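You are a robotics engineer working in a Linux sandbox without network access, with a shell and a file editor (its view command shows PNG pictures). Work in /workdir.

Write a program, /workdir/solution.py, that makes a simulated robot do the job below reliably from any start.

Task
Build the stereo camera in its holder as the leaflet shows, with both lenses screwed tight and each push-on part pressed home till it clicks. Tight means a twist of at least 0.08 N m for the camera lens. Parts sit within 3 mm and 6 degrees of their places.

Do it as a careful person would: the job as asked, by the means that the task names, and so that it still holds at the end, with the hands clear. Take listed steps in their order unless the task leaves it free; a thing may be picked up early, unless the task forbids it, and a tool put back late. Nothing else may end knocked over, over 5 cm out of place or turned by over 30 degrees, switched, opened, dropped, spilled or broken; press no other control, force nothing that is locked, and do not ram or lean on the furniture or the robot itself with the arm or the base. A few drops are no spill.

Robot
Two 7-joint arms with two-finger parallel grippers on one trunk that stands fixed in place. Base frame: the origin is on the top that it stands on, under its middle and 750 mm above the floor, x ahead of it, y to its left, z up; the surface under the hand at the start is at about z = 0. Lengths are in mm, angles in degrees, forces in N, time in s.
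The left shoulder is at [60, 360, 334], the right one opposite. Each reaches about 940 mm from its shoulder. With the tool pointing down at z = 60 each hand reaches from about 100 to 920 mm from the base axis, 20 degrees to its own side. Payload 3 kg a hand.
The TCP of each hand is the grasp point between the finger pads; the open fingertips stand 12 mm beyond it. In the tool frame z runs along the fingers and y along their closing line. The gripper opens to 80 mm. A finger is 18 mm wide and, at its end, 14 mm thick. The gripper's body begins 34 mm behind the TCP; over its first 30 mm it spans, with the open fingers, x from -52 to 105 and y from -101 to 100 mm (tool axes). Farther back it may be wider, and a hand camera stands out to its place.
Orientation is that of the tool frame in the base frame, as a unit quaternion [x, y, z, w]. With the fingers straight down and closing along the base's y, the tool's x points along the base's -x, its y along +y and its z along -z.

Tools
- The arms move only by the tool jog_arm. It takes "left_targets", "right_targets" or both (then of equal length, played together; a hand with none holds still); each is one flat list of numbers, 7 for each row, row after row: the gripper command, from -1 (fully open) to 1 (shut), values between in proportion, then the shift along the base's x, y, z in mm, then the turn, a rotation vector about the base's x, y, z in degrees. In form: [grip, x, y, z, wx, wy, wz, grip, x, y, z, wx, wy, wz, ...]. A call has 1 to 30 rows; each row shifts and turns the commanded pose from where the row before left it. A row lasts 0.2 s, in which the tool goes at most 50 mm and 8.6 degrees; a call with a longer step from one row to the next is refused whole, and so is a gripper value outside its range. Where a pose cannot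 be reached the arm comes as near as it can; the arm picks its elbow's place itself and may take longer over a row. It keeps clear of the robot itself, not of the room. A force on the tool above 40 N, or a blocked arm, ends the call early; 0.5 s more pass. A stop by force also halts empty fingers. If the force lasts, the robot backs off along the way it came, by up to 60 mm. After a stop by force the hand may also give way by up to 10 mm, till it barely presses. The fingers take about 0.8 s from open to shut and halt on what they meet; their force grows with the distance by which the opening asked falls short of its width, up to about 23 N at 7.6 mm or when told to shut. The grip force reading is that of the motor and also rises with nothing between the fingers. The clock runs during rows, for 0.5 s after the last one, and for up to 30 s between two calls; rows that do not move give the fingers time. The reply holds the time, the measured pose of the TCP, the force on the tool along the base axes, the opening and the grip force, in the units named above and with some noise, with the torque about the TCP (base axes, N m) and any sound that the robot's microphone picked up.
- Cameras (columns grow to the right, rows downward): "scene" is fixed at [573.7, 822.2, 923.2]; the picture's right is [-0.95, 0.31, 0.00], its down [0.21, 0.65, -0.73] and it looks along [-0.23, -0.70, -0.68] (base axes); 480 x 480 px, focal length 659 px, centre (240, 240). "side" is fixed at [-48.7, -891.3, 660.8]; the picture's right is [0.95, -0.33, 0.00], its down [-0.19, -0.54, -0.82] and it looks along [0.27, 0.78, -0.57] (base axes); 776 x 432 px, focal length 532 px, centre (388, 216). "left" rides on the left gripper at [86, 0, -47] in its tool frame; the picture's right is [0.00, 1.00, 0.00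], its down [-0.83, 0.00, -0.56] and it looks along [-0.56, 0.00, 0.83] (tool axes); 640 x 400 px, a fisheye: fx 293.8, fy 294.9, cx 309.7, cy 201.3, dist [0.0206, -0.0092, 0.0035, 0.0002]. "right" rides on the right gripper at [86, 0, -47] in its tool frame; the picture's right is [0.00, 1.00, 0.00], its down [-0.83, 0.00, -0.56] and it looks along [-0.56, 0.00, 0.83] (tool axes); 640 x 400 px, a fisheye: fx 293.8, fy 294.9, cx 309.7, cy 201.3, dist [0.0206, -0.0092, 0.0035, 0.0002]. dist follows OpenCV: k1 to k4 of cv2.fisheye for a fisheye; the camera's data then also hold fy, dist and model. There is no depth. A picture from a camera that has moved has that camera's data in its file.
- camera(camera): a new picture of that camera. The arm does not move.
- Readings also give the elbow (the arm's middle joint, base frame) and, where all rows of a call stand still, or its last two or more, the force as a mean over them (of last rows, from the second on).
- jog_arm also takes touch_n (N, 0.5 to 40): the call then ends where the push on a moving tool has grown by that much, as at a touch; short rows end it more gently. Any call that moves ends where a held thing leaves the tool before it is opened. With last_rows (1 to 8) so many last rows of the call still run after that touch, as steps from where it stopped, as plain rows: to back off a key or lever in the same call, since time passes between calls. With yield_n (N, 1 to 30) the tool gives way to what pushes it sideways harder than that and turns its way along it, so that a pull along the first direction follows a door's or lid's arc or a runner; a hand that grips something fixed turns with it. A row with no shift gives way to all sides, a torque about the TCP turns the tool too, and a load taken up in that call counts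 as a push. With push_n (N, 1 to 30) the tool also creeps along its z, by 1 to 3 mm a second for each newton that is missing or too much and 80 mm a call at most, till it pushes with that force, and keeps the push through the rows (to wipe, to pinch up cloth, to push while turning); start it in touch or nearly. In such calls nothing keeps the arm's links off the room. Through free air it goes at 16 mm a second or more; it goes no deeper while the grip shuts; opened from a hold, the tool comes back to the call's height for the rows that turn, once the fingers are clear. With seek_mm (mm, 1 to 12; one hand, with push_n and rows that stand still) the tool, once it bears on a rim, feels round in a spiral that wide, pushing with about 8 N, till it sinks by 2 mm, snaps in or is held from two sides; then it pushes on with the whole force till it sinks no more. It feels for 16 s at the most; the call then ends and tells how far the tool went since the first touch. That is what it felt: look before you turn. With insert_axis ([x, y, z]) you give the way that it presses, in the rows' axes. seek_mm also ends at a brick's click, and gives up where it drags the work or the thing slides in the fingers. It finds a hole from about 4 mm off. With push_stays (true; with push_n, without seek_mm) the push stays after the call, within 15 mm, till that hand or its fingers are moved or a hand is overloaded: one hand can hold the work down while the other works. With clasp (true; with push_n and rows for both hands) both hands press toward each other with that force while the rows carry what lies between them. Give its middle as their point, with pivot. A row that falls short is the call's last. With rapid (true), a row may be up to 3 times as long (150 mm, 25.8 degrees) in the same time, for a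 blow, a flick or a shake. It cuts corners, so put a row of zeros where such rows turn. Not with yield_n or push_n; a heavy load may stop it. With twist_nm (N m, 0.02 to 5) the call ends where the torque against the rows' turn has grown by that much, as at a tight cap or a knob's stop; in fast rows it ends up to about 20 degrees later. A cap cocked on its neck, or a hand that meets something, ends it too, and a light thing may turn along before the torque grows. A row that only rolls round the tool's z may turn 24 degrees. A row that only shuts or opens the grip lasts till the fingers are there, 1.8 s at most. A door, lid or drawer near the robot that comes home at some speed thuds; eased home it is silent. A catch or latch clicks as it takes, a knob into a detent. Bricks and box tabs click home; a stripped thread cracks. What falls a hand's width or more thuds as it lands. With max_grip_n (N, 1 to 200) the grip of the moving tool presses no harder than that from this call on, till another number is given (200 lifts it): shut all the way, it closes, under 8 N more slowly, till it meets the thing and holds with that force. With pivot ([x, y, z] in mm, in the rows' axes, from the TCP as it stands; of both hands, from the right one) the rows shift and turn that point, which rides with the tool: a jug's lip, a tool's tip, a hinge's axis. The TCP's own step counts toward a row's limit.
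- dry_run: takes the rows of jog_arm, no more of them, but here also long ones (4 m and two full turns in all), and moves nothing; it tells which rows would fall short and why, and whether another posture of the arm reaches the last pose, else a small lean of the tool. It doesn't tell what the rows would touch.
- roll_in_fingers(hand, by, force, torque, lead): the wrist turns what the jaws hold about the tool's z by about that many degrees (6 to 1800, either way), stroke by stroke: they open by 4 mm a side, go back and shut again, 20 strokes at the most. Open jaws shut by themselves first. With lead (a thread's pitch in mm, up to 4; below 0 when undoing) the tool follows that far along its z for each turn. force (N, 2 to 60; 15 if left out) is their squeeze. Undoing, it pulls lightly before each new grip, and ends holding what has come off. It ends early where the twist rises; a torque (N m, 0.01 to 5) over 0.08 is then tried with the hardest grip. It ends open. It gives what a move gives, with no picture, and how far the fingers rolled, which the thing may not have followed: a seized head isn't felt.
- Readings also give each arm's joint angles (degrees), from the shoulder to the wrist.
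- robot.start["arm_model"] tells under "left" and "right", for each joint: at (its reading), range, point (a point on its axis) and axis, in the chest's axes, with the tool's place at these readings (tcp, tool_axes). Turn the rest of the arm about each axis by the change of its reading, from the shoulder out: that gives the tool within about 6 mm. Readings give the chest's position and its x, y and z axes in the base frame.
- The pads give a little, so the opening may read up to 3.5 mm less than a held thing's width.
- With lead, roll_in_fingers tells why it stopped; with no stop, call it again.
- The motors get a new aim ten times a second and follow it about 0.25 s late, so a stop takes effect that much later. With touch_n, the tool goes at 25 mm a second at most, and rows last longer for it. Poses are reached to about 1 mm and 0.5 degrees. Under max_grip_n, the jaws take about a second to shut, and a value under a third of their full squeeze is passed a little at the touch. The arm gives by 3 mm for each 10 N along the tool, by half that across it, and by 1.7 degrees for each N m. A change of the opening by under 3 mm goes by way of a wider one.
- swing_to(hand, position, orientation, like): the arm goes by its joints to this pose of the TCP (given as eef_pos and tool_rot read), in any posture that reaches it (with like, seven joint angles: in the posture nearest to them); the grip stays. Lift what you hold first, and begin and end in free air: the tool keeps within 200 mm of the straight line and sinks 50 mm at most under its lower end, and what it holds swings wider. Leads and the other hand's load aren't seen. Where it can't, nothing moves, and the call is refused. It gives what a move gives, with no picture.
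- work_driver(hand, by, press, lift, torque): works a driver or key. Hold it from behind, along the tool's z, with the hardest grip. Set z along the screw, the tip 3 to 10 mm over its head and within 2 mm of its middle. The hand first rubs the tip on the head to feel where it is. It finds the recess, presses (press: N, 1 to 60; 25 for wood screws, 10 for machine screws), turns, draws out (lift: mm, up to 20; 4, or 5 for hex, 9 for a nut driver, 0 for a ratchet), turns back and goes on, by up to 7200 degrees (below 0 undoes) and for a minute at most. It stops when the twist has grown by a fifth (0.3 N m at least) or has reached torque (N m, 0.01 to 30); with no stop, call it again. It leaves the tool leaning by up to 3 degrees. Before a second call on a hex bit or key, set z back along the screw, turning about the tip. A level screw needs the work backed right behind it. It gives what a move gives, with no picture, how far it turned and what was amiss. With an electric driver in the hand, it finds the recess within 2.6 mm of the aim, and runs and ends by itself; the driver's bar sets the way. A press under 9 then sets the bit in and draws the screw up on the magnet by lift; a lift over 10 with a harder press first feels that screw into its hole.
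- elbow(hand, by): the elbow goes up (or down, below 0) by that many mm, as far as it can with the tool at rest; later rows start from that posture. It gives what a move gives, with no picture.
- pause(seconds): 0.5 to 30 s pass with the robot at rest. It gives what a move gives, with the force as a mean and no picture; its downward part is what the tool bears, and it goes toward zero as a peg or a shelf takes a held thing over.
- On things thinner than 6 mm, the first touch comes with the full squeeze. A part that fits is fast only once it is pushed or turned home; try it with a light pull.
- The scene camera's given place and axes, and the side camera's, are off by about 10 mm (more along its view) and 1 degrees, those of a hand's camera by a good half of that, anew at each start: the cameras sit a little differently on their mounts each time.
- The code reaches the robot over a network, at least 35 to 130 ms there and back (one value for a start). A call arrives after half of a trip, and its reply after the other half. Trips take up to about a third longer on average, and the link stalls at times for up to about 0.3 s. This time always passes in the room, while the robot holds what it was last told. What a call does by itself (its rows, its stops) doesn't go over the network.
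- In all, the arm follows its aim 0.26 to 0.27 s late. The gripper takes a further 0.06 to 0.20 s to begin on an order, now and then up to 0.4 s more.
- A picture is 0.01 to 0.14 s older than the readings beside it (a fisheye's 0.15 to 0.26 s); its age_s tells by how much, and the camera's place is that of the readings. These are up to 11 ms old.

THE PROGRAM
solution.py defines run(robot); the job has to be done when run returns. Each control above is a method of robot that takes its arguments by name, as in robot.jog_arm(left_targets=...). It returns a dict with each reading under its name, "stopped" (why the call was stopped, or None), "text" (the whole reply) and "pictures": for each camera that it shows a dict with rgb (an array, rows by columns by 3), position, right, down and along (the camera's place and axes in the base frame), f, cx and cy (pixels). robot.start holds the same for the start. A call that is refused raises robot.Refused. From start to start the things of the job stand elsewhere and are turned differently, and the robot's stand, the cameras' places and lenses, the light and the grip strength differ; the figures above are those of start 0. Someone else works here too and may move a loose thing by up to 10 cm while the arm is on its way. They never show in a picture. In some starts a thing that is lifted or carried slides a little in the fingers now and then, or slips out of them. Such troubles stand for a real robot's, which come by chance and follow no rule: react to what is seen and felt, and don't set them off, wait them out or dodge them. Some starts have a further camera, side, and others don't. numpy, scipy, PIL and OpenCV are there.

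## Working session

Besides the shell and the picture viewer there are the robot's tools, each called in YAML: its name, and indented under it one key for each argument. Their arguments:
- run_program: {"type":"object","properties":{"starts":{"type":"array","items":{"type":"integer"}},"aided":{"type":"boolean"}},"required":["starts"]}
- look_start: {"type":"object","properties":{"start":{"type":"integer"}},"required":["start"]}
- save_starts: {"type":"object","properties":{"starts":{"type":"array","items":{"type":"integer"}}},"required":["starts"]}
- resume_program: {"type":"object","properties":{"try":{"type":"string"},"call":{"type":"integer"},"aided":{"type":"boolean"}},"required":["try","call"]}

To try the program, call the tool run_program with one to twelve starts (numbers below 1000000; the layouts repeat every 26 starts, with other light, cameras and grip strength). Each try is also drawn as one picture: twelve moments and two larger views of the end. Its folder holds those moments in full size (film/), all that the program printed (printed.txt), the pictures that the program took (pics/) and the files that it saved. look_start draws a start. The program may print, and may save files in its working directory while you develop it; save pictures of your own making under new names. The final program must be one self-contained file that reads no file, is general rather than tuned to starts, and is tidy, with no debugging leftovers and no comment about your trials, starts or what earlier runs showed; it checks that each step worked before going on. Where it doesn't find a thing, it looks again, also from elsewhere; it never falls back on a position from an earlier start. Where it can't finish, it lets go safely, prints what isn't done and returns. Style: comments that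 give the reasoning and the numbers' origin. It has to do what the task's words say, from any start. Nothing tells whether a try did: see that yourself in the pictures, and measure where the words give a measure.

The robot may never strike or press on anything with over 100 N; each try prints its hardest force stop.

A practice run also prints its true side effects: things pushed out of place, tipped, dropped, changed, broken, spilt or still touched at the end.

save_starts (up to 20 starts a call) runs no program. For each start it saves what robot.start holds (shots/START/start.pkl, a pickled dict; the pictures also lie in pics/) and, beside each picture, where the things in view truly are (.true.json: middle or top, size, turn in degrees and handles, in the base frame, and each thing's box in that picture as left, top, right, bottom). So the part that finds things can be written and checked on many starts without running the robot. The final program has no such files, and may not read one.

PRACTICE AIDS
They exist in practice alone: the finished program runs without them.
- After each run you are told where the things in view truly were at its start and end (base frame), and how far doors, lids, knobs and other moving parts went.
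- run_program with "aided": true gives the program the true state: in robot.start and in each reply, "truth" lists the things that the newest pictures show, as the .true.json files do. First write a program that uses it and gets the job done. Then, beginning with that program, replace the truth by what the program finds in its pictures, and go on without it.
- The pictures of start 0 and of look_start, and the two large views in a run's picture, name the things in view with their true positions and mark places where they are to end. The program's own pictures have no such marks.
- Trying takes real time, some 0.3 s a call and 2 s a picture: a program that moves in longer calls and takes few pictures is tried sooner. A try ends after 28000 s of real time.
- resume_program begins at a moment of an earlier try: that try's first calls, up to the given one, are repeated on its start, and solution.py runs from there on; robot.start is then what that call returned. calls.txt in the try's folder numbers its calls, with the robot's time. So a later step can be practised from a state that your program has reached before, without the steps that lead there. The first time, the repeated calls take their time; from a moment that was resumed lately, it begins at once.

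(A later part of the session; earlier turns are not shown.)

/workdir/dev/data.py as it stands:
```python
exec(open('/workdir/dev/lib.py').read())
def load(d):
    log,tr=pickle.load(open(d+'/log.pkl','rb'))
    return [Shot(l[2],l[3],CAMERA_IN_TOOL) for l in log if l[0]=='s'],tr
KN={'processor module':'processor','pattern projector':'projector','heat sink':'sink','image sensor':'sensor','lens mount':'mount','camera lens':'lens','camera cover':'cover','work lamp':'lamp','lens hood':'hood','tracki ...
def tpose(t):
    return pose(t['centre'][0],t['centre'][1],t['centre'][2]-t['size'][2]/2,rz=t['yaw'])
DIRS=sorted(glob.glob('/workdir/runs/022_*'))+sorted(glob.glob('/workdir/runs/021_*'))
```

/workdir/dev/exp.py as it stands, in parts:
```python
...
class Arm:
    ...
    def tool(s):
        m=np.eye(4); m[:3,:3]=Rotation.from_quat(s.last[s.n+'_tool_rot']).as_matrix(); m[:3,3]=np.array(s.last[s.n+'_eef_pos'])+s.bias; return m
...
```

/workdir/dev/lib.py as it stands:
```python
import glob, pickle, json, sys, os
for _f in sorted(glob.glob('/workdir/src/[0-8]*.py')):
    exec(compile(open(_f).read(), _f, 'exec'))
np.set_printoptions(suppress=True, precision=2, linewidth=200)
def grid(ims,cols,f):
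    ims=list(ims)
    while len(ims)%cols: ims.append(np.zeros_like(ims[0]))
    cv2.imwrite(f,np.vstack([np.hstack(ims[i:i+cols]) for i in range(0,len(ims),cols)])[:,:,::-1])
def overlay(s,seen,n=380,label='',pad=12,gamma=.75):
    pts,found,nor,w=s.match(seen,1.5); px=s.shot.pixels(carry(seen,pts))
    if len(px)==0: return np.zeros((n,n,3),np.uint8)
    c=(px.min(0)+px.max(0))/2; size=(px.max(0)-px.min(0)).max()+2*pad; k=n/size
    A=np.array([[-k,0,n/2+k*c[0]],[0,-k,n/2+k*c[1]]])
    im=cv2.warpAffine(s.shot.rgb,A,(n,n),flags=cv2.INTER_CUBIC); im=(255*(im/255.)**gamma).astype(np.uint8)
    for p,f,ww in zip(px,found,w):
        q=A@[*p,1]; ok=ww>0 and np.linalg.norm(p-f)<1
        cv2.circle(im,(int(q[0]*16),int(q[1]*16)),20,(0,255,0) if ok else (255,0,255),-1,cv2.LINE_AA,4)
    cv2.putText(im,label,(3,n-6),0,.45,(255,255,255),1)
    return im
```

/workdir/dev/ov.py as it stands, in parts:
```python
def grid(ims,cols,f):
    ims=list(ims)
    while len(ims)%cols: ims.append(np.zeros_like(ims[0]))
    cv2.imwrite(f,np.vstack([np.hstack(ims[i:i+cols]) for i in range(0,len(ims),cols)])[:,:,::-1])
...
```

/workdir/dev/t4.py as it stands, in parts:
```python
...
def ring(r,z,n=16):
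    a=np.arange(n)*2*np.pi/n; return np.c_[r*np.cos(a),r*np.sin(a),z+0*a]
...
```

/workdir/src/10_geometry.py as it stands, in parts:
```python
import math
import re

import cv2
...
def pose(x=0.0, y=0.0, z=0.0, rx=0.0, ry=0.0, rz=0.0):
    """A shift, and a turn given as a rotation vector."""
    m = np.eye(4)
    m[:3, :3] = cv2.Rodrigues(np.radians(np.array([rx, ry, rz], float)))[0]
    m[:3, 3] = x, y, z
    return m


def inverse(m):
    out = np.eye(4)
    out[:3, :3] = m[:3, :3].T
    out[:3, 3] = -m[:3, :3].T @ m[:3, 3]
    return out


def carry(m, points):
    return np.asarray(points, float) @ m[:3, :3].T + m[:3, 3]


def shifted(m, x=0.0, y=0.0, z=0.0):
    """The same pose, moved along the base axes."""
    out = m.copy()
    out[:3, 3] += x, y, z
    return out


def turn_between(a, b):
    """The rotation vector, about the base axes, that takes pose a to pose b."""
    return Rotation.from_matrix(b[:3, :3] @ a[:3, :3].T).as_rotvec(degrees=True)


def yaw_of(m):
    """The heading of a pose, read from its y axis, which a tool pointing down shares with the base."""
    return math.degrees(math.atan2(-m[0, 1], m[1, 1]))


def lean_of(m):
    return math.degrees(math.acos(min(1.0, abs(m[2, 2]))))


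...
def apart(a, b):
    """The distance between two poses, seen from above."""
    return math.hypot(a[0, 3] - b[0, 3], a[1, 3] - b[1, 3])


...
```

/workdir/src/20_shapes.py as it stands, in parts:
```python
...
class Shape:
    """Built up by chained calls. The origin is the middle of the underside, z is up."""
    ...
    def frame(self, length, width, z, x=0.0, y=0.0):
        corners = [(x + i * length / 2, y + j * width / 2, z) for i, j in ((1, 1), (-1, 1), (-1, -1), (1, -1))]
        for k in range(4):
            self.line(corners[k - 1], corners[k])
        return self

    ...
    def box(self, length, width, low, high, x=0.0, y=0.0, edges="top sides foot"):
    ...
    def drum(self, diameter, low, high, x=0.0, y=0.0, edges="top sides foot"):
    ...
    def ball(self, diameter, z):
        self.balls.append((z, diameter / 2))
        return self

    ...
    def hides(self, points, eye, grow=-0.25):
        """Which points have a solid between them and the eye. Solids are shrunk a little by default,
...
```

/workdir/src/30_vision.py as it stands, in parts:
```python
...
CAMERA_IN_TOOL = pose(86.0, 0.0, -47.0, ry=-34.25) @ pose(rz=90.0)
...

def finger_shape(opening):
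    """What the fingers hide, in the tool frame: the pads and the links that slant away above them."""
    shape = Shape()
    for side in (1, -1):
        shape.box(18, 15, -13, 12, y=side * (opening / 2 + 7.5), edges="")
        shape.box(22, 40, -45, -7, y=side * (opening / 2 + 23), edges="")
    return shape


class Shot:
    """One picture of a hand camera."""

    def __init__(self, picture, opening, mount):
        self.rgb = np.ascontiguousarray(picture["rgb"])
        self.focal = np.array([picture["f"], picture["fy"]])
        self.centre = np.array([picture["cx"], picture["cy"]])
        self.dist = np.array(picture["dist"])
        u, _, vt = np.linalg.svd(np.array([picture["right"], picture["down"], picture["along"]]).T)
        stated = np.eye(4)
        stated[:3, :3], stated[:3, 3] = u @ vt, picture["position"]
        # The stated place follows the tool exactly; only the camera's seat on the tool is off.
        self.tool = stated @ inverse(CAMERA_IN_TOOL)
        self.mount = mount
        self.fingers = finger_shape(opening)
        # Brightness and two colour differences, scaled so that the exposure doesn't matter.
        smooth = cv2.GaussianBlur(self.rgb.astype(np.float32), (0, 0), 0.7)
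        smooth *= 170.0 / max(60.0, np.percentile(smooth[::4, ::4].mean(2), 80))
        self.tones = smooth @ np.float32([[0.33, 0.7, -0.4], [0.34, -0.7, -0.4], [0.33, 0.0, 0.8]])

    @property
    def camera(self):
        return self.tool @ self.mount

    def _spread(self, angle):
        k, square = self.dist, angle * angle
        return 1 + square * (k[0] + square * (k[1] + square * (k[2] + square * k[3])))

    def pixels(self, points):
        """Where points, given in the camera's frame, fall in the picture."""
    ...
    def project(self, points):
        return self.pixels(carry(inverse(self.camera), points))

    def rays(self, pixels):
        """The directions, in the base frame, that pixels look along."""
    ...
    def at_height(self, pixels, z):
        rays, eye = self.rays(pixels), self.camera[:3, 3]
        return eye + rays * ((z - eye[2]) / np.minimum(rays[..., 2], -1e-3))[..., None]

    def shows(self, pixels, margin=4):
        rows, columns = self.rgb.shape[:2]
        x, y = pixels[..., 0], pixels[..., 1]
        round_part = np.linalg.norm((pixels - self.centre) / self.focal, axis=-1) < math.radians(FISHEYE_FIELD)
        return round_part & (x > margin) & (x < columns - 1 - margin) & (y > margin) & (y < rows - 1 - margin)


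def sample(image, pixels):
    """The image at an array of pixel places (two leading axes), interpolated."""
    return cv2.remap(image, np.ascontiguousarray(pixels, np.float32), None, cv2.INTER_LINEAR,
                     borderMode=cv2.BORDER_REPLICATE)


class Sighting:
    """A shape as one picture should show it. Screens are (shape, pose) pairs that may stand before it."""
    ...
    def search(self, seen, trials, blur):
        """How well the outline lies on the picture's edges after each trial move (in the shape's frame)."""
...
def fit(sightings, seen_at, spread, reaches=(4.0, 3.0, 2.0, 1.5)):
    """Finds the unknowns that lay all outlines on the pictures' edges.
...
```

```bash
cd /workdir; python -c "
import pickle
P=pickle.load(open('dev/par1.pkl','rb')); print({k:round(float(v),2) for k,v in P.items() if k[0] in 'bH' or k.startswith('mleft') or k.startswith('mright')})
"; cat > dev/t5.py <<'E'
exec(open('/workdir/dev/data.py').read())
for d in DIRS[:8]:
    log,tr=pickle.load(open(d+'/log.pkl','rb'))
    for l in log:
        if l[0]!='s': continue
        sh=Shot(l[2],l[3],CAMERA_IN_TOOL); print(d[-7:],l[1],sh.tool[:3,3]-l[4],end=' | ')
    print()
log=pickle.load(open('runs/006_start0/log.pkl','rb'))
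print(type(log),len(log),[type(x) for x in log[0]] if not isinstance(log[0],dict) else log[0].keys())
E
python dev/t5.py; cat dev/cam0.py dev/dims.py
```

```text
{'bl': 269.91, 'bw': 58.23, 'bz': 19.33, 'mleft0': 5.26, 'mleft1': -2.95, 'mleft2': 4.28, 'mleft3': -0.13, 'mleft4': 0.21, 'mleft5': 0.01, 'mright0': -1.07, 'mright1': -0.45, 'mright2': 3.03, 'mright3': -0.14, 'mright4': -0.05, 'mright5': 0.17, 'b0': 1.26, 'b1': 1.35, 'b2': -0.28, 'H.x': 249.58, 'H.y': -109.83, 'H.a': -89.95}
start52 left [ 0.56  0.68 -0.63] | start52 right [ 2.16 -0.35  0.07] | start52 left [ 0.57  0.88 -0.53] | start52 right [ 2.26  0.22 -0.13] | 
start53 left [ 0.61 -0.01 -0.41] | start53 right [ 0.76 -1.05  0.16] | start53 left [ 0.79  0.09 -0.42] | start53 right [ 0.84 -1.3   0.25] | 
start54 left [ 0.54  0.06 -0.3 ] | start54 right [ 1.65 -0.3   0.01] | start54 left [ 0.56  0.59 -0.29] | start54 right [ 1.53 -0.87  0.2 ] | 
start55 left [ 0.02 -0.64 -0.6 ] | start55 right [-1.51  0.38  0.23] | start55 left [ 0.03 -0.37 -0.4 ] | start55 right [-1.8   0.16 -0.32] | 
start56 left [-0.3  -0.34 -0.42] | start56 right [-0.38  1.32 -0.05] | start56 left [-0.13 -0.58 -0.43] | start56 right [-0.36  1.68  0.01] | 
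start57 left [ 0.7  -0.64 -0.36] | start57 right [-0.82 -1.33  0.23] | start57 left [ 0.68 -0.47 -0.23] | start57 right [-0.93 -1.13  0.03] | 
start58 left [ 0.17 -0.65  0.02] | start58 right [-1.43 -0.61  0.23] | start58 left [ 0.76 -0.64 -0.48] | start58 right [-1.09 -0.59  0.05] | 
start59 left [ 0.44 -0.39 -0.34] | start59 right [-1.27 -0.67 -0.05] | start59 left [ 0.62 -0.18 -0.25] | start59 right [-0.88 -0.33  0.05] | 
<class 'list'> 35 dict_keys(['position', 'right', 'down', 'along', 'f', 'cx', 'cy', 'fy', 'dist', 'model', 'age_s', 'rgb', 'hand', 'tcp', 'quat', 'width', 'tag', 'truth', 'joints'])
import numpy as np, cv2, pickle
from scipy.spatial.transform import Rotation as Rot
np.set_printoptions(suppress=True, precision=3, linewidth=200)
class View:
    def __init__(s,p,mount=None):
        s.p=p; s.rgb=p['rgb']; s.hand=p.get('hand')
        M=np.array([p['right'],p['down'],p['along']]).T
        u,_,vt=np.linalg.svd(M); s.R0=u@vt; s.t0=np.array(p['position'],float)
        s.K=np.array([p['f'],p['fy']]); s.c=np.array([p['cx'],p['cy']]); s.k=np.array(p['dist'])
        s.set(np.zeros(6) if mount is None else mount)
    def set(s,m):
        s.t=s.t0+s.R0@m[:3]; s.R=s.R0@Rot.from_rotvec(m[3:6],degrees=True).as_matrix()
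    def proj(s,P):
        q=(np.asarray(P)-s.t)@s.R
        r=np.hypot(q[...,0],q[...,1])+1e-9; th=np.arctan2(r,q[...,2]); t2=th*th
        d=th*(1+t2*(s.k[0]+t2*(s.k[1]+t2*(s.k[2]+t2*s.k[3]))))
        return q[...,:2]*(d/r)[...,None]*s.K+s.c
    def ray(s,uv):
        m=(np.asarray(uv,float)-s.c)/s.K; d=np.linalg.norm(m,axis=-1)+1e-9; th=d.copy()
        for _ in range(6):
            t2=th*th; th=d/(1+t2*(s.k[0]+t2*(s.k[1]+t2*(s.k[2]+t2*s.k[3]))))
        q=np.concatenate([m*(np.sin(th)/d)[...,None],np.cos(th)[...,None]],-1)
        return q@s.R.T
    def onz(s,uv,z):
        r=s.ray(uv); return s.t+r*((z-s.t[2])/r[...,2])[...,None]
    def warp(s,o,ex,ey,w,h,res):
        a=(np.arange(int(w/res))+.5)*res-w/2; b=(np.arange(int(h/res))+.5)*res-h/2
        P=np.array(o,float)+a[None,:,None]*np.array(ex)+b[:,None,None]*np.array(ey)
        uv=s.proj(P).astype(np.float32)
        return cv2.remap(s.rgb,uv[...,0],uv[...,1],cv2.INTER_CUBIC)
def joint(obs, par, free, seen_of, builders, reaches, verbose=True):
    """obs: list of (shot, kind, inst); par: dict name->value; free: dict name->sigma"""
    names=list(free); p0=dict(par)
    for reach in reaches:
        shapes={k:b(par) for k,b in builders.items()}
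        ms=[]
        for shot,kind,inst in obs:
            seen=seen_of(par,shot,kind,inst); shot.mount=mount_of(par,shot)
            s=Sighting(shot,shapes[kind]); eye=inverse(seen)[:3,3]
            pts,_=shapes[kind].edges(eye); fr=s.unhidden(pts,seen)
            p,f,n,w=s.match(seen,reach); ms.append((eye,fr,f,n,w))
        def res(par):
            shapes={k:b(par) for k,b in builders.items()}
            o=[]
            for (shot,kind,inst),(eye,fr,f,n,w) in zip(obs,ms):
                pts=shapes[kind].edges(eye)[0][fr]
                o.append(((shot.pixels(carry(seen_of(par,shot,kind,inst),pts))-f)*n).sum(1))
            return np.concatenate(o)
        r=res(par); W=np.concatenate([m[4] for m in ms])
        J=np.array([(res({**par,k:par[k]+1e-4})-r)/1e-4 for k in names]).T
        P=np.diag([1/free[k]**2 for k in names]); u=np.array([par[k]-p0[k] for k in names]); c=np.zeros(len(names))
        for _ in range(6):
            w=W/(1+((r+J@c)/(.3*reach))**2); N=J.T@(J*w[:,None])+P; c=-np.linalg.solve(N,J.T@(w*r)+P@u)
        for k,d in zip(names,c): par[k]+=d
        rr=r+J@c
        print(reach,len(r),np.mean((W>0)&(abs(rr)<1)),np.median(abs(rr[W>0])))
    e=np.sqrt(np.diag(np.linalg.inv(N)))
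    if verbose: print('  '.join('%s=%.2f(%.2f)'%(k,par[k],s) for k,s in zip(names,e)))
    return par
def mount_of(par,shot): return CAMERA_IN_TOOL@pose(*[par[f'm{shot.hand}{i}'] for i in range(6)])
```

```bash
cd /workdir; cat > dev/t5.py <<'E'
exec(open('/workdir/dev/data.py').read())
log=pickle.load(open('runs/006_start0/log.pkl','rb'))
np.set_printoptions(precision=3)
for l in log:
    sh=Shot(l,l['width'],CAMERA_IN_TOOL); m=np.eye(4); m[:3,:3]=Rotation.from_quat(l['quat']).as_matrix(); m[:3,3]=l['tcp']
    print(l['hand'],l['tag'],np.round(l['tcp']),'yaw %.0f lean %.0f'%(yaw_of(m),lean_of(m)),sh.tool[:3,3]-m[:3,3],turn_between(m,sh.tool),l['quat'])
E
python dev/t5.py
```

```text
left  [264. -64. 197.] yaw 0 lean 15 [-0.024  0.307 -0.377] [-0.105  0.036  0.047] [-0.001  0.992  0.001 -0.129]
left  [306. -66.  99.] yaw 0 lean 15 [-0.125  0.368 -0.588] [-0.089 -0.035 -0.001] [-0.001  0.991  0.001 -0.131]
left  [248. -67. 110.] yaw 0 lean 0 [-0.253  0.521 -0.48 ] [ 0.058  0.072 -0.007] [-0.001  1.    -0.002 -0.001]
left  [277. -81. 104.] yaw -45 lean 10 [-0.539  0.27  -0.143] [-0.012  0.012  0.077] [ 0.383  0.92   0.032 -0.082]
left  [261. -86. 105.] yaw -90 lean 10 [-0.405  0.154 -0.452] [-0.017  0.021 -0.039] [ 0.703  0.706  0.06  -0.061]
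left  [262. -32.  91.] yaw -90 lean 0 [-0.407 -0.068 -0.358] [ 0.039  0.099 -0.001] [0.706 0.708 0.001 0.001]
left  [ 247. -158.   85.] yaw -90 lean 0 [-0.213  0.141  0.125] [-0.031  0.023 -0.003] [0.706 0.708 0.001 0.   ]
left  [249. -78. 114.] yaw -135 lean 10 [-0.772  0.004 -0.41 ] [0.047 0.026 0.03 ] [ 0.921  0.381  0.079 -0.033]
left  [276. -78. 113.] yaw -45 lean 10 [-0.446  0.013 -0.445] [ 0.008 -0.048 -0.026] [ 0.38   0.921  0.033 -0.079]
left  [276. -53. 114.] yaw 40 lean 10 [-0.274  0.473 -0.314] [-0.014  0.014 -0.073] [-0.341  0.936 -0.03  -0.083]
left  [301.  21.  88.] yaw 0 lean 0 [-0.202  0.195 -0.166] [ 0.005  0.014 -0.024] [-0.003  1.    -0.002 -0.002]
left  [244. 109.  83.] yaw 0 lean 0 [-0.255  0.429 -0.415] [0.007 0.058 0.053] [-0.002  1.     0.     0.001]
left  [230. 100.  74.] yaw -60 lean 0 [-0.092  0.388 -0.189] [-0.028 -0.013  0.048] [ 0.501  0.866  0.001 -0.001]
left  [78. 87. 82.] yaw -120 lean 0 [-0.492  0.319 -0.317] [-0.033 -0.015  0.007] [0.865 0.501 0.001 0.   ]
left  [ 90. 112.  63.] yaw -170 lean 0 [-0.685  0.492 -0.491] [0.034 0.002 0.022] [0.996 0.087 0.    0.001]
left  [229. 116. 162.] yaw -120 lean 0 [-1.077  0.089 -0.434] [0.012 0.012 0.007] [0.866 0.501 0.    0.002]
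left  [210. 154. 164.] yaw -143 lean 0 [-0.522  0.29  -0.063] [-0.034  0.056  0.046] [ 0.949  0.314  0.    -0.003]
left  [209. 154. 162.] yaw -143 lean 0 [-0.43   0.308 -0.2  ] [-0.019 -0.015 -0.035] [ 0.949  0.316 -0.001 -0.003]
left  [283.  41. 230.] yaw -78 lean 0 [-0.626  0.161 -0.154] [ 0.035 -0.023  0.017] [ 0.627  0.779 -0.003 -0.001]
left  [388.  45. 152.] yaw -78 lean 0 [-0.601  0.121 -0.012] [ 0.01  -0.038 -0.043] [ 0.627  0.779 -0.003 -0.001]
left  [410.  73. 142.] yaw 12 lean 0 [-0.302  0.473 -0.048] [0.007 0.039 0.021] [-0.107  0.994 -0.002  0.002]
left  [491.  74. 142.] yaw 12 lean 0 [-0.308  0.238 -0.273] [ 0.01   0.056 -0.005] [-0.107  0.994 -0.002  0.002]
left  [490. -74. 183.] yaw 12 lean 0 [-0.384  0.475 -0.016] [0.005 0.016 0.023] [-0.107  0.994 -0.002  0.002]
left  [ 504. -147.  215.] yaw -18 lean 15 [-0.181  0.241 -0.166] [0.001 0.07  0.035] [ 0.151  0.98   0.045 -0.123]
right  [ 403. -381.  159.] yaw 0 lean 10 [1.45  1.513 0.379] [ 0.001 -0.022  0.098] [-0.001  0.996  0.002 -0.088]
right  [ 420. -328.  104.] yaw 0 lean 0 [ 0.974  1.673 -0.03 ] [ 0.051  0.039 -0.035] [-0.001  1.    -0.002 -0.001]
right  [ 400. -461.  103.] yaw 0 lean 0 [1.178 1.534 0.178] [-0.058  0.034 -0.064] [-0.001  1.    -0.001 -0.001]
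right  [ 464. -438.   92.] yaw 30 lean 15 [ 1.213  1.804 -0.057] [-0.042  0.092  0.042] [-0.258  0.957 -0.036 -0.126]
right  [ 474. -351.  112.] yaw -30 lean 15 [0.924 1.413 0.069] [-0.105  0.08   0.139] [ 0.257  0.958  0.034 -0.125]
right  [ 322. -268.   93.] yaw 60 lean 0 [0.88  1.703 0.164] [-0.054  0.088 -0.042] [-0.5    0.866  0.     0.   ]
right  [ 308. -288.   83.] yaw 110 lean 0 [0.95  1.825 0.046] [-0.079 -0.002 -0.01 ] [ 0.819 -0.574  0.001  0.   ]
right  [262. -48. 114.] yaw 90 lean 10 [0.984 1.871 0.079] [-0.092 -0.019  0.016] [ 0.705 -0.704  0.062  0.062]
right  [273. -53. 114.] yaw 45 lean 10 [1.044 1.899 0.313] [-0.062  0.038  0.048] [-0.381  0.92  -0.036 -0.08 ]
right  [279. -67. 115.] yaw 0 lean 10 [1.206 1.474 0.074] [-0.079  0.06  -0.011] [-0.001  0.996  0.001 -0.086]
right  [278. -74. 114.] yaw -30 lean 10 [1.038 1.137 0.231] [-0.043 -0.021  0.015] [ 0.259  0.962  0.022 -0.083]
```

```bash
cd /workdir; cat > dev/t6.py <<'E'
exec(open('/workdir/dev/data.py').read())
CELL=2.0
GX,GY=np.meshgrid(np.arange(0,660,CELL),np.arange(-760,760,CELL),indexing='ij')
def prep(sh):
    L=np.log(cv2.GaussianBlur(sh.rgb.astype(np.float32),(0,0),.7)+6)@np.float32([[1/3,1,0],[1/3,-1,-1],[1/3,0,1]])
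    px=np.stack(np.meshgrid(np.arange(640.),np.arange(400.)),-1)[::4,::4]
    g=sh.at_height(px,0); ok=sh.shows(px)&~sh.fingers.hides(carry(inverse(sh.tool),g.reshape(-1,3)),sh.mount[:3,3],5).reshape(px.shape[:2])
    on=ok&(g[...,0]>120)&(g[...,0]<400)&(abs(g[...,1])<450)
    sh.tints=L-np.median(L[::4,::4][on],0); sh.open=cv2.resize(ok.astype(np.float32),(640,400))
def plan(shots,z):
    P=np.stack([GX,GY,0*GX+z],-1); tot=0; W=1e-9
    for sh in shots:
        px=sh.project(P); d=P-sh.camera[:3,3]; w=((d[...,2]**2/(d**2).sum(-1))**8*sample(sh.open,px)*sh.shows(px)).astype(np.float32)[...,None]
        tot=tot+w*sample(sh.tints,px); W=W+w
    return tot/W
if __name__=='__main__':
    ims=[]
    for d in DIRS[:12]:
        shots,tr=load(d)
        for sh in shots: prep(sh)
        F=plan(shots,10)
        ims.append(np.clip(128+F[::-1,::-1]*[100,200,200],0,255).astype(np.uint8)[:,30:-30])
        F=plan(shots,10.7)
        for t in tr:
            if 'sensor' in t['name']:
                p=carry(tpose(t),[[13,0,0],[-13,0,0]]); print('blue',F[(p[:,0]/2).astype(int),((p[:,1]+760)/2).astype(int)].mean(0),end=' ')
        F=plan(shots,20); m=(F[...,0]<-.6)&(GX>180)&(GX<280)&(abs(GY)<200)&(F[...,1]>-.4); print('dark',np.median(F[m],0))
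    grid(ims,3,'v/m.png')
E
python dev/t6.py
```

```text
blue [-0.27 -0.3   0.51] blue [-0.22 -0.26  0.46] dark [-0.75 -0.12  0.29]
blue [-0.38 -0.45  0.66] blue [-0.13 -0.44  0.64] dark [-0.71 -0.12  0.27]
blue [-0.26 -0.47  0.63] blue [-0.3  -0.27  0.46] dark [-0.72 -0.11  0.27]
blue [-0.49  0.02  0.28] blue [-0.23 -0.17  0.36] dark [-0.74 -0.12  0.29]
blue [-0.53 -0.04  0.27] blue [-0.33 -0.15  0.32] dark [-0.7  -0.12  0.28]
blue [-0.22 -0.28  0.5 ] blue [-0.25 -0.39  0.6 ] dark [-0.72 -0.13  0.3 ]
blue [-0.16 -0.33  0.53] blue [-0.13 -0.29  0.48] dark [-0.71 -0.13  0.29]
blue [-0.18 -0.28  0.5 ] blue [-0.3  -0.39  0.61] dark [-0.72 -0.13  0.3 ]
blue [-0.3  -0.47  0.67] blue [-0.23 -0.29  0.52] dark [-0.74 -0.13  0.3 ]
blue [-0.26 -0.3   0.5 ] blue [-0.2  -0.36  0.54] dark [-0.74 -0.12  0.29]
blue [-0.29 -0.48  0.67] blue [-0.25 -0.42  0.62] dark [-0.7  -0.11  0.26]
blue [-0.34 -0.49  0.68] blue [-0.18 -0.32  0.55] dark [-0.7  -0.11  0.27]
```

View /workdir/v/m.png

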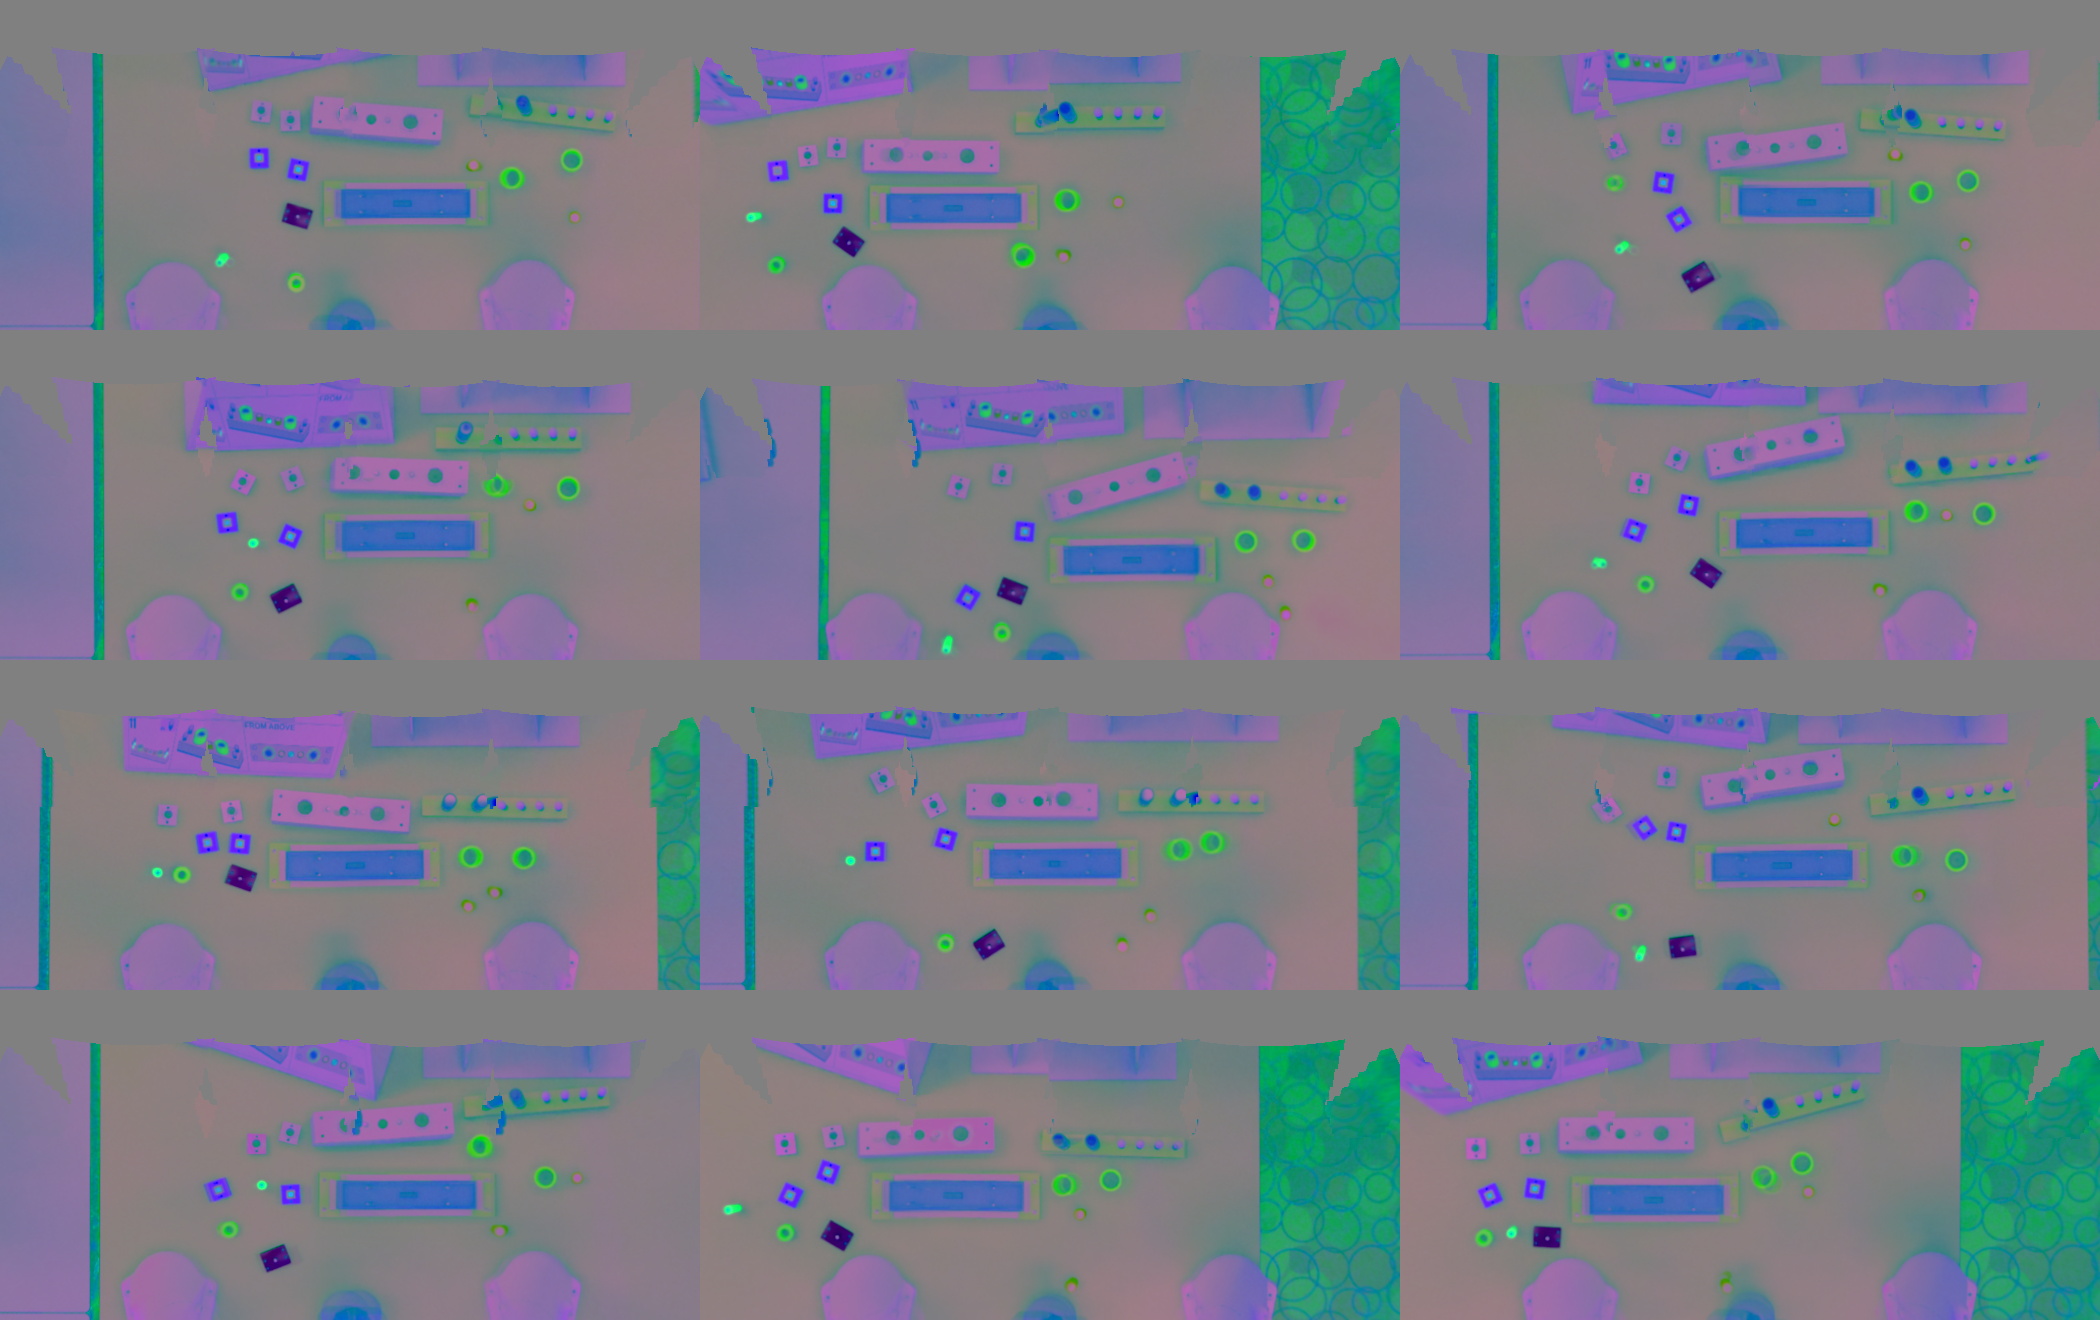

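```bash
cd /workdir; cp -r src dev/src_old; cat > src/25_parts.py <<'E'
# ---------------------------------------------------------------------------------------------
# The kit. Sizes were measured in close pictures; x runs along the camera's long side.
# ---------------------------------------------------------------------------------------------

def holder_shape():
    """The screwed-down board, its four fences and the camera's back; the origin is on the table."""
    shape = Shape(3.0).box(324, 92, 0, 12, edges="").box(270, 58, 12, 19.5, edges="top")
    shape.frame(258.4, 46.1, 26.8).frame(258.4, 46.1, 19.6)
    shape.box(34.4, 10.1, 20, 26.3, edges="top").frame(35.8, 11.7, 19.6)
    for i in (1, -1):
        shape.box(250.8, 11.7, 12, 16.6, y=35.5 * i, edges="top").box(11.6, 58.7, 12, 16.6, x=141.6 * i, edges="top")
        shape.box(264, 3, 20, 26.8, y=24.55 * i, edges="").box(3, 52, 20, 26.8, x=130.7 * i, edges="")
        for j in (1, -1):
            shape.drum(5, 20, 45, 75 * i, 14.5 * j, edges="sides").ring(7.2, 12.5, 157.3 * i, 29.5 * j)
    return shape


def processor_shape():
    shape = Shape().box(53.7, 39.7, 0, 11.4).drum(7.9, 11.4, 18.5, edges="sides foot").ring(5, 19.5)
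    for i in (1, -1):
        shape.frame(6.1, 8.1, 11.4, 21 * i, 12 * i).frame(6.1, 8.1, 11.4, 21 * i, -4 * i)
    return shape


def sensor_shape():
    shape = Shape().box(37.8, 39.9, 0, 10.7).frame(16.3, 16.3, 10.7).frame(11.6, 11.6, 10.7)
    return shape.ring(5.9, 10.7, y=14.5).ring(5.9, 10.7, y=-14.5)


def mount_shape():
    shape = Shape().box(38, 40, 0, 11.4).drum(21.5, 11.4, 16.6, edges="top foot").ring(17.1, 16.6)
    return shape.ring(5.9, 11.4, y=14.5).ring(5.9, 11.4, y=-14.5)


def lens_shape():
    return Shape(1.5).drum(16, 0, 8, edges="sides foot").drum(25.7, 8.3, 41.3).ring(25.7, 19.6).ring(25.7, 22)


def cover_shape():
    shape = Shape(3.0).box(270, 58, 0, 35.8).ring(20.4, 35.8)
    for i in (1, -1):
        shape.drum(34, 35.8, 39.6, 75 * i, edges="top foot").ring(29.1, 39.6, 75 * i)
        shape.drum(10, 35.8, 41.7, 32 * i, edges="sides foot").ring(6.5, 43.2, 32 * i)
        shape.ring(6.4, 35.8, 121 * i, 17).ring(6.4, 35.8, 121 * i, -17)
    return shape


def marker_shape():
    return Shape(1.5).drum(5.6, 0, 10, edges="sides").drum(13.7, 10, 22, edges="sides foot").ball(15.8, 28.7)


# Colours as tints (see Shot) less the table's: that way the light and the camera's cast drop out.
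WHITE, GREY, BLACK = (0.25, -0.11, 0.22), (-0.72, -0.12, 0.29), (-1.2, -0.12, 0.22)
GREEN, BLUE, RED = (-0.66, -0.69, -0.1), (-0.25, -0.45, 0.65), (-0.6, 0.48, 0.0)
ORANGE, YELLOW, HOLLOW = (-0.3, 0.29, -0.23), (-0.15, 0.03, -0.3), (-1.1, 0.0, 0.0)


@dataclass(frozen=True, eq=False)
class Kind:
    name: str
    shape: Shape
    size: tuple                 # length, width, height
    face: float                 # the height at which `patches` lie
    patches: tuple              # (colour, outer, inner): a number is a circle's diameter, a pair a rectangle
    grip: float = 0.0           # the TCP's height over the underside while it is held
    stands_at: float = 0.0      # the underside's height as supplied: lenses and markers stand in a rack

    @property
    def round(self):
        return self.size[0] == self.size[1]


HOLDER = Kind("holder", holder_shape(), (324, 92, 46), 20, ((GREY, (266, 54), 0),))
PROCESSOR = Kind("processor module", processor_shape(), (54, 40, 20), 11, ((GREEN, (52, 38), 10),), 14.5)
PROJECTOR = Kind("pattern projector", Shape(1.5).drum(17.6, 0, 32.8).ring(11.6, 34.1), (18, 18, 34), 30,
                 ((RED, 18, 10),), 24)
SINK = Kind("heat sink", Shape().drum(31.9, 0, 13.8).ring(19, 13.8), (32, 32, 14), 14,
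            ((ORANGE, 31, 20), (HOLLOW, 14, 0)), 14.5)
SENSOR = Kind("image sensor", sensor_shape(), (38, 40, 11), 11, ((BLUE, (36, 38), (18, 18)),), 14.5)
MOUNT = Kind("lens mount", mount_shape(), (38, 40, 17), 12, ((WHITE, (36, 38), 22), (HOLLOW, 13, 0)), 14.5)
LENS = Kind("camera lens", lens_shape(), (26, 26, 42), 36, ((BLACK, 26, 14),), 32, 8)
COVER = Kind("camera cover", cover_shape(), (270, 58, 43), 36, ((WHITE, (266, 54), 24), (HOLLOW, 14, 0)), 36)
LAMP = Kind("work lamp", Shape(1.5).drum(21.8, 0, 17.1).ring(16, 18.1), (22, 22, 18), 18,
            ((WHITE, 13, 0), (YELLOW, 24, 18)), 14.5)
HOOD = Kind("lens hood", Shape().drum(41.7, 0, 29.8).ring(35.4, 29.8), (42, 42, 30), 30, ((ORANGE, 42, 35),), 22)
MARKER = Kind("tracking marker", marker_shape(), (16, 16, 37), 30, ((WHITE, 14, 0),), 29, 6)
E
python - <<'E'
import re
s=open('/workdir/src/10_geometry.py').read()
s=s.replace("import re\n","from dataclasses import dataclass\n")
open('/workdir/src/10_geometry.py','w').write(s)
s=open('/workdir/src/30_vision.py').read()
a=s.index('def finger_shape'); b=s.index('    @property\n    def camera')
s=s[:a]+'''def finger_shape(opening):
    """What the fingers hide, in the tool frame: the pads and the links that slant away above them."""
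    shape = Shape()
    for side in (1, -1):
        shape.box(18, 15, -13, 12, y=side * (opening / 2 + 7.5), edges="")
        shape.box(22, 40, -45, -7, y=side * (opening / 2 + 23), edges="")
    return shape


class Shot:
    """One picture of a hand camera, with the tool's pose and the camera's seat on the tool."""

    def __init__(self, picture, tool, mount, opening):
        self.tool, self.mount, self.fingers = tool, mount, finger_shape(opening)
        self.focal = np.array([picture["f"], picture["fy"]])
        self.centre = np.array([picture["cx"], picture["cy"]])
        self.dist = np.array(picture["dist"])
        smooth = cv2.GaussianBlur(picture["rgb"].astype(np.float32), (0, 0), 0.7)
        # Tones serve for edges: brightness and two colour differences, scaled to a common exposure.
        gain = np.float32(170.0 / max(60.0, np.percentile(smooth[::4, ::4].mean(2), 80)))
        self.tones = gain * smooth @ np.float32([[0.33, 0.7, -0.4], [0.34, -0.7, -0.4], [0.33, 0.0, 0.8]])
        # Tints serve for colours: the logarithms of brightness, red over green and blue over green.
        self.tints = np.log(smooth + 6) @ np.float32([[1 / 3, 1, 0], [1 / 3, -1, -1], [1 / 3, 0, 1]])
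        rows, columns = smooth.shape[:2]
        coarse = np.dstack(np.meshgrid(np.arange(2.0, columns, 4), np.arange(2.0, rows, 4)))
        far = carry(inverse(tool), self.camera[:3, 3] + 500 * self.rays(coarse)).reshape(-1, 3)
        free = self.shows(coarse) & ~self.fingers.hides(far, mount[:3, 3], 5).reshape(coarse.shape[:2])
        self.free = cv2.resize(free.astype(np.float32), (columns, rows))

'''+s[b:]
s=s.replace("rows, columns = self.rgb.shape[:2]","rows, columns = self.tones.shape[:2]")
open('/workdir/src/30_vision.py','w').write(s)
E
cat > src/35_finding.py <<'E'
# ---------------------------------------------------------------------------------------------
# Finding things: by colour in a plan of the table, then exactly by their edges
# ---------------------------------------------------------------------------------------------

CELL = 2.0                  # mm; plans cover what the arms can reach on this side of the leaflets
PLAN_X, PLAN_Y = np.meshgrid(np.arange(-60.0, 700.0, CELL), np.arange(-800.0, 800.0, CELL), indexing="ij")


def cells(points):
    """The plan's row and column under each point."""
    index = np.rint((np.asarray(points)[..., :2] - (PLAN_X[0, 0], PLAN_Y[0, 0])) / CELL).astype(int)
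    return np.clip(index[..., 0], 0, PLAN_X.shape[0] - 1), np.clip(index[..., 1], 0, PLAN_X.shape[1] - 1)


def table_tint(shot, hue=None):
    """The table's tint in a picture. From high up it is what most of the bench shows; in a close
    picture it is told from the parts by its hue, which the same camera has seen from high up."""
    pixels = shot.project(np.dstack([PLAN_X, PLAN_Y, 0 * PLAN_X])[90:230:3, 175:625:3])
    tints = sample(shot.tints, pixels)[(sample(shot.free, pixels) > 0.9) & shot.shows(pixels)]
    if hue is not None:
        tints = shot.tints[::4, ::4].reshape(-1, 3)
        off = np.linalg.norm(tints[:, 1:] - hue, axis=1)
        tints = tints[off <= max(0.08, np.percentile(off, 5))]
    return np.median(tints, axis=0)


def plan_view(shots, z):
    """The tints, less the table's, as they lie in the plane at that height; steep views count most."""
    points, total, weights = np.dstack([PLAN_X, PLAN_Y, 0 * PLAN_X + z]), 0.0, 1e-9
    for shot in shots:
        pixels, sight = shot.project(points), points - shot.camera[:3, 3]
        weight = (sight[..., 2] ** 2 / (sight ** 2).sum(2)) ** 6 * (sample(shot.free, pixels) > 0.9) * shot.shows(pixels)
        total = total + weight[..., None] * (sample(shot.tints, pixels) - shot.table)
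        weights = weights + weight[..., None]
    return total / weights


def likeness(tints, colour):
    """From 0 for the table to 1 for that colour. Shade changes brightness most, so it counts least."""
    scale = np.array([0.3, 1.0, 1.0])
    tints, colour = tints * scale, colour * scale
    along = tints @ colour / (colour @ colour)
    aside = np.linalg.norm(tints - np.clip(along, 0, 1.5)[..., None] * colour, axis=-1)
    return (np.clip(along, 0, 1) * np.exp(-(aside / (0.1 + 0.25 * np.linalg.norm(colour))) ** 2)).astype(np.float32)


def stencil(outer, inner, yaw):
    """A filter that takes the mean between two circles or rectangles."""
    reach = math.ceil(np.linalg.norm(outer) / 2 / CELL)
    grid = np.mgrid[-reach:reach + 1, -reach:reach + 1].transpose(1, 2, 0) * CELL @ pose(rz=yaw)[:2, :2]

    def within(size):
        inside = size / 2 - np.linalg.norm(grid, axis=2) if np.isscalar(size) else (np.divide(size, 2) - abs(grid)).min(2)
        return np.clip(inside / CELL + 0.5, 0, 1) * np.any(size)

    area = within(outer) - within(inner)
    return (area / area.sum()).astype(np.float32)


def colour_spots(shot, kind, z, allowed, most):
    """The places, best first, where the kind's patches show with their main colour ending around them."""
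    tints = plan_view([shot], z + kind.face)
    maps = [likeness(tints, colour) for colour, _, _ in kind.patches]
    edge = kind.patches[0][1]
    best, heading = np.zeros(PLAN_X.shape), np.zeros(PLAN_X.shape)
    for yaw in [0] if kind.round else range(-180, 0, 4 if kind.size[0] > 100 else 15):
        means = [cv2.filter2D(m, -1, stencil(outer, inner, yaw)) for m, (_, outer, inner) in zip(maps, kind.patches)]
        means[0] -= cv2.filter2D(maps[0], -1, stencil(np.add(edge, 18), np.add(edge, 8), yaw))
        score = np.prod(np.clip(means, 0, 1), axis=0) ** (1 / len(means)) * allowed
        heading[score > best] = yaw
        best = np.maximum(best, score)
    spots = []
    while len(spots) < most and best.max() > 0.2:
        at = np.unravel_index(best.argmax(), best.shape)
        spots.append((best[at], pose(PLAN_X[at], PLAN_Y[at], z, rz=heading[at])))
        best[np.hypot(PLAN_X - PLAN_X[at], PLAN_Y - PLAN_Y[at]) < 0.6 * kind.size[0] + 6] = 0
    return spots


def settle(shot, kind, guess, reach, screens=()):
    """Slides a thing that rests at about `guess`, by up to `reach` mm, till its edges fit.
    Returns its pose and the share of its edges that were found."""
    sighting, to_camera = Sighting(shot, kind.shape, screens), inverse(shot.camera)

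    def moved(start, x, y, yaw):
        return shifted(start, x, y) @ pose(0, 0, 0, *(yaw * start[2, :3]))

    turn = 0 if kind.round else 2 if kind.size[0] > 100 else 6
    shifts = np.linspace(-reach, reach, 13)
    trials = np.array([moved(guess, x, y, yaw) for x in shifts for y in shifts for yaw in {-turn, 0, turn}])
    pixels_a_step = reach / 6 * shot.focal[0] / np.linalg.norm(guess[:3, 3] - shot.camera[:3, 3])
    start = trials[sighting.search(to_camera @ guess, inverse(guess) @ trials, max(1.0, 0.6 * pixels_a_step)).argmax()]
    found, share, _ = fit([sighting], lambda u: [to_camera @ moved(start, *u)], [3, 3, 3])
    return moved(start, *found), share


def finds(shots, kind, allowed, most):
    """All that looks like this kind, standing as supplied: (quality, pose), best first."""
    found = []
    for shot in shots:
        for colour, guess in colour_spots(shot, kind, kind.stands_at, allowed, most + 2):
            # A nearly square part may show its colours a quarter turn off; its holes decide.
            turns = (0, 90) if 0 < abs(kind.size[0] - kind.size[1]) < 5 else (0,)
            place, share = max((settle(shot, kind, guess @ pose(rz=turn), 8) for turn in turns), key=lambda f: f[1])
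            found.append((math.sqrt(colour) * share, place))
    return sorted(found, key=lambda f: -f[0])
E
cat > dev/data.py <<'E'
exec(open('/workdir/dev/lib.py').read())
def stated_tool(p):
    u,_,vt=np.linalg.svd(np.array([p["right"],p["down"],p["along"]]).T); m=np.eye(4); m[:3,:3],m[:3,3]=u@vt,p["position"]; return m@inverse(CAMERA_IN_TOOL)
def mkshot(p,w,mount=CAMERA_IN_TOOL):
    sh=Shot(p,stated_tool(p),mount,w); sh.rgb=p['rgb']; sh.table=table_tint(sh); return sh
def load(d):
    log,tr=pickle.load(open(d+'/log.pkl','rb'))
    return [mkshot(l[2],l[3]) for l in log if l[0]=='s'],tr
KINDS=[HOLDER,COVER,PROCESSOR,SENSOR,PROJECTOR,HOOD,SINK,MOUNT,LAMP,LENS,MARKER]
COUNT=dict(zip(KINDS,[1,1,1,2,1,2,1,2,2,2,4]))
def tpose(t):
    return pose(t['centre'][0],t['centre'][1],t['centre'][2]-t['size'][2]/2,rz=t['yaw'])
DIRS=sorted(glob.glob('/workdir/runs/022_*'))+sorted(glob.glob('/workdir/runs/021_*'))
E
cat > dev/t7.py <<'E'
exec(open('/workdir/dev/data.py').read())
import time
for d in DIRS[int(sys.argv[1]):int(sys.argv[2])]:
    shots,tr=load(d); t0=time.time(); print(d)
    for k in KINDS:
        F=finds(shots,k,(PLAN_X>20)&(PLAN_X<480),COUNT[k])
        T=[tpose(t) for t in tr if t['name']==k.name]
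        out=[]; kept=[]
        for q,p in F:
            if any(apart(p,o)<14 for o in kept): continue
            kept.append(p); e=min([apart(p,t) for t in T]+[999])
            out.append('%.2f'%q+('+' if e<10 else '(%d,%d)'%(p[0,3],p[1,3])))
        print('  ',k.name[-9:].ljust(9),len(T),' '.join(out[:COUNT[k]+3]))
    print('time',time.time()-t0)
E
python dev/t7.py 0 3
```

```text
/workdir/runs/022_start52
   holder    0 0.72(251,-116) 0.39(252,-49) 0.07(24,-16) 0.06(397,786)
   era cover 1 0.59+ 0.37(420,12) 0.19(414,109) 0.13(406,-136)
   or module 1 0.81+
   ge sensor 2 0.93+ 0.92+ 0.42(340,152) 0.41(435,176) 0.41(417,118)
   projector 1 0.74+ 0.28(150,236)
   lens hood 1 0.86(335,-444) 0.81+ 0.25(302,-302) 0.24(332,-411) 0.23(96,121)
   heat sink 1 0.59+ 0.27(302,-329) 0.22(400,-714) 0.18(416,-692)
   ens mount 2 0.74+ 0.71+ 0.31(416,134) 0.29(404,107) 0.28(416,97)
   work lamp 1 0.63+ 0.56(224,-443) 0.27(232,25) 0.27(272,26) 0.25(270,-254)
   mera lens 2 0.68+ 0.67(448,-306) 0.54(442,-368) 0.28(25,-45) 0.27(268,40)
   ng marker 4 0.82(226,-449) 0.75+ 0.71+ 0.69+ 0.69+ 0.64(409,119) 0.59(324,-240)
time 60.59124398231506
/workdir/runs/022_start53
   holder    0 0.74(243,192) 0.30(241,139) 0.18(476,425) 0.06(27,-25)
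   era cover 1 0.59+ 0.28(344,173) 0.15(150,793) 0.14(289,89)
   or module 1 0.78+
   ge sensor 2 0.92+ 0.91+ 0.40(363,422) 0.37(347,483) 0.22(485,378)
   projector 1 0.71+ 0.30(226,572) 0.29(486,497)
   lens hood 1 0.76+ 0.73(255,-32) 0.29(138,518) 0.26(260,7) 0.22(154,20)
   heat sink 1 0.69+ 0.28(147,52) 0.28(88,-452) 0.26(258,-40)
   ens mount 2 0.72+ 0.65+ 0.29(261,67) 0.28(41,-459) 0.27(416,-127)
   work lamp 1 0.62+ 0.60(252,-131) 0.36(261,53) 0.31(222,52) 0.24(432,-95)
   mera lens 2 0.65(418,25) 0.61+ 0.35(412,7) 0.34(231,-667) 0.33(408,-16)
   ng marker 4 0.85(255,-138) 0.82+ 0.82+ 0.81+ 0.75+ 0.63(155,-17) 0.63(346,416)
time 61.49795746803284
/workdir/runs/022_start54
   holder    0 0.64(254,-113) 0.29(256,-37) 0.08(55,26) 0.05(20,-61)
   era cover 1 0.66+ 0.29(352,10) 0.23(378,-134) 0.19(379,-215)
   or module 1 0.87(104,91)
   ge sensor 2 0.89+ 0.86+ 0.83(293,171) 0.68(214,123) 0.38(378,143)
   projector 1 0.74(164,234) 0.71(166,252) 0.31(167,218)
   lens hood 1 0.86(295,-437) 0.84+ 0.26(290,274) 0.25(289,227) 0.23(297,-412)
   heat sink 1 0.74+ 0.27(272,-341) 0.25(294,-437) 0.19(307,15)
   ens mount 2 0.66(391,155) 0.37(366,270) 0.24(349,12) 0.24(285,15) 0.23(245,18)
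   work lamp 1 0.61(357,-299) 0.59(172,-427) 0.34(416,-432) 0.30(407,-472) 0.27(221,48)
   mera lens 2 0.66+ 0.60(427,-281) 0.55(423,-345) 0.29(272,38) 0.26(239,-246)
   ng marker 4 0.81+ 0.79+ 0.77+ 0.72+ 0.70(384,155) 0.68(175,-431) 0.59(394,143)
time 60.52987504005432
```

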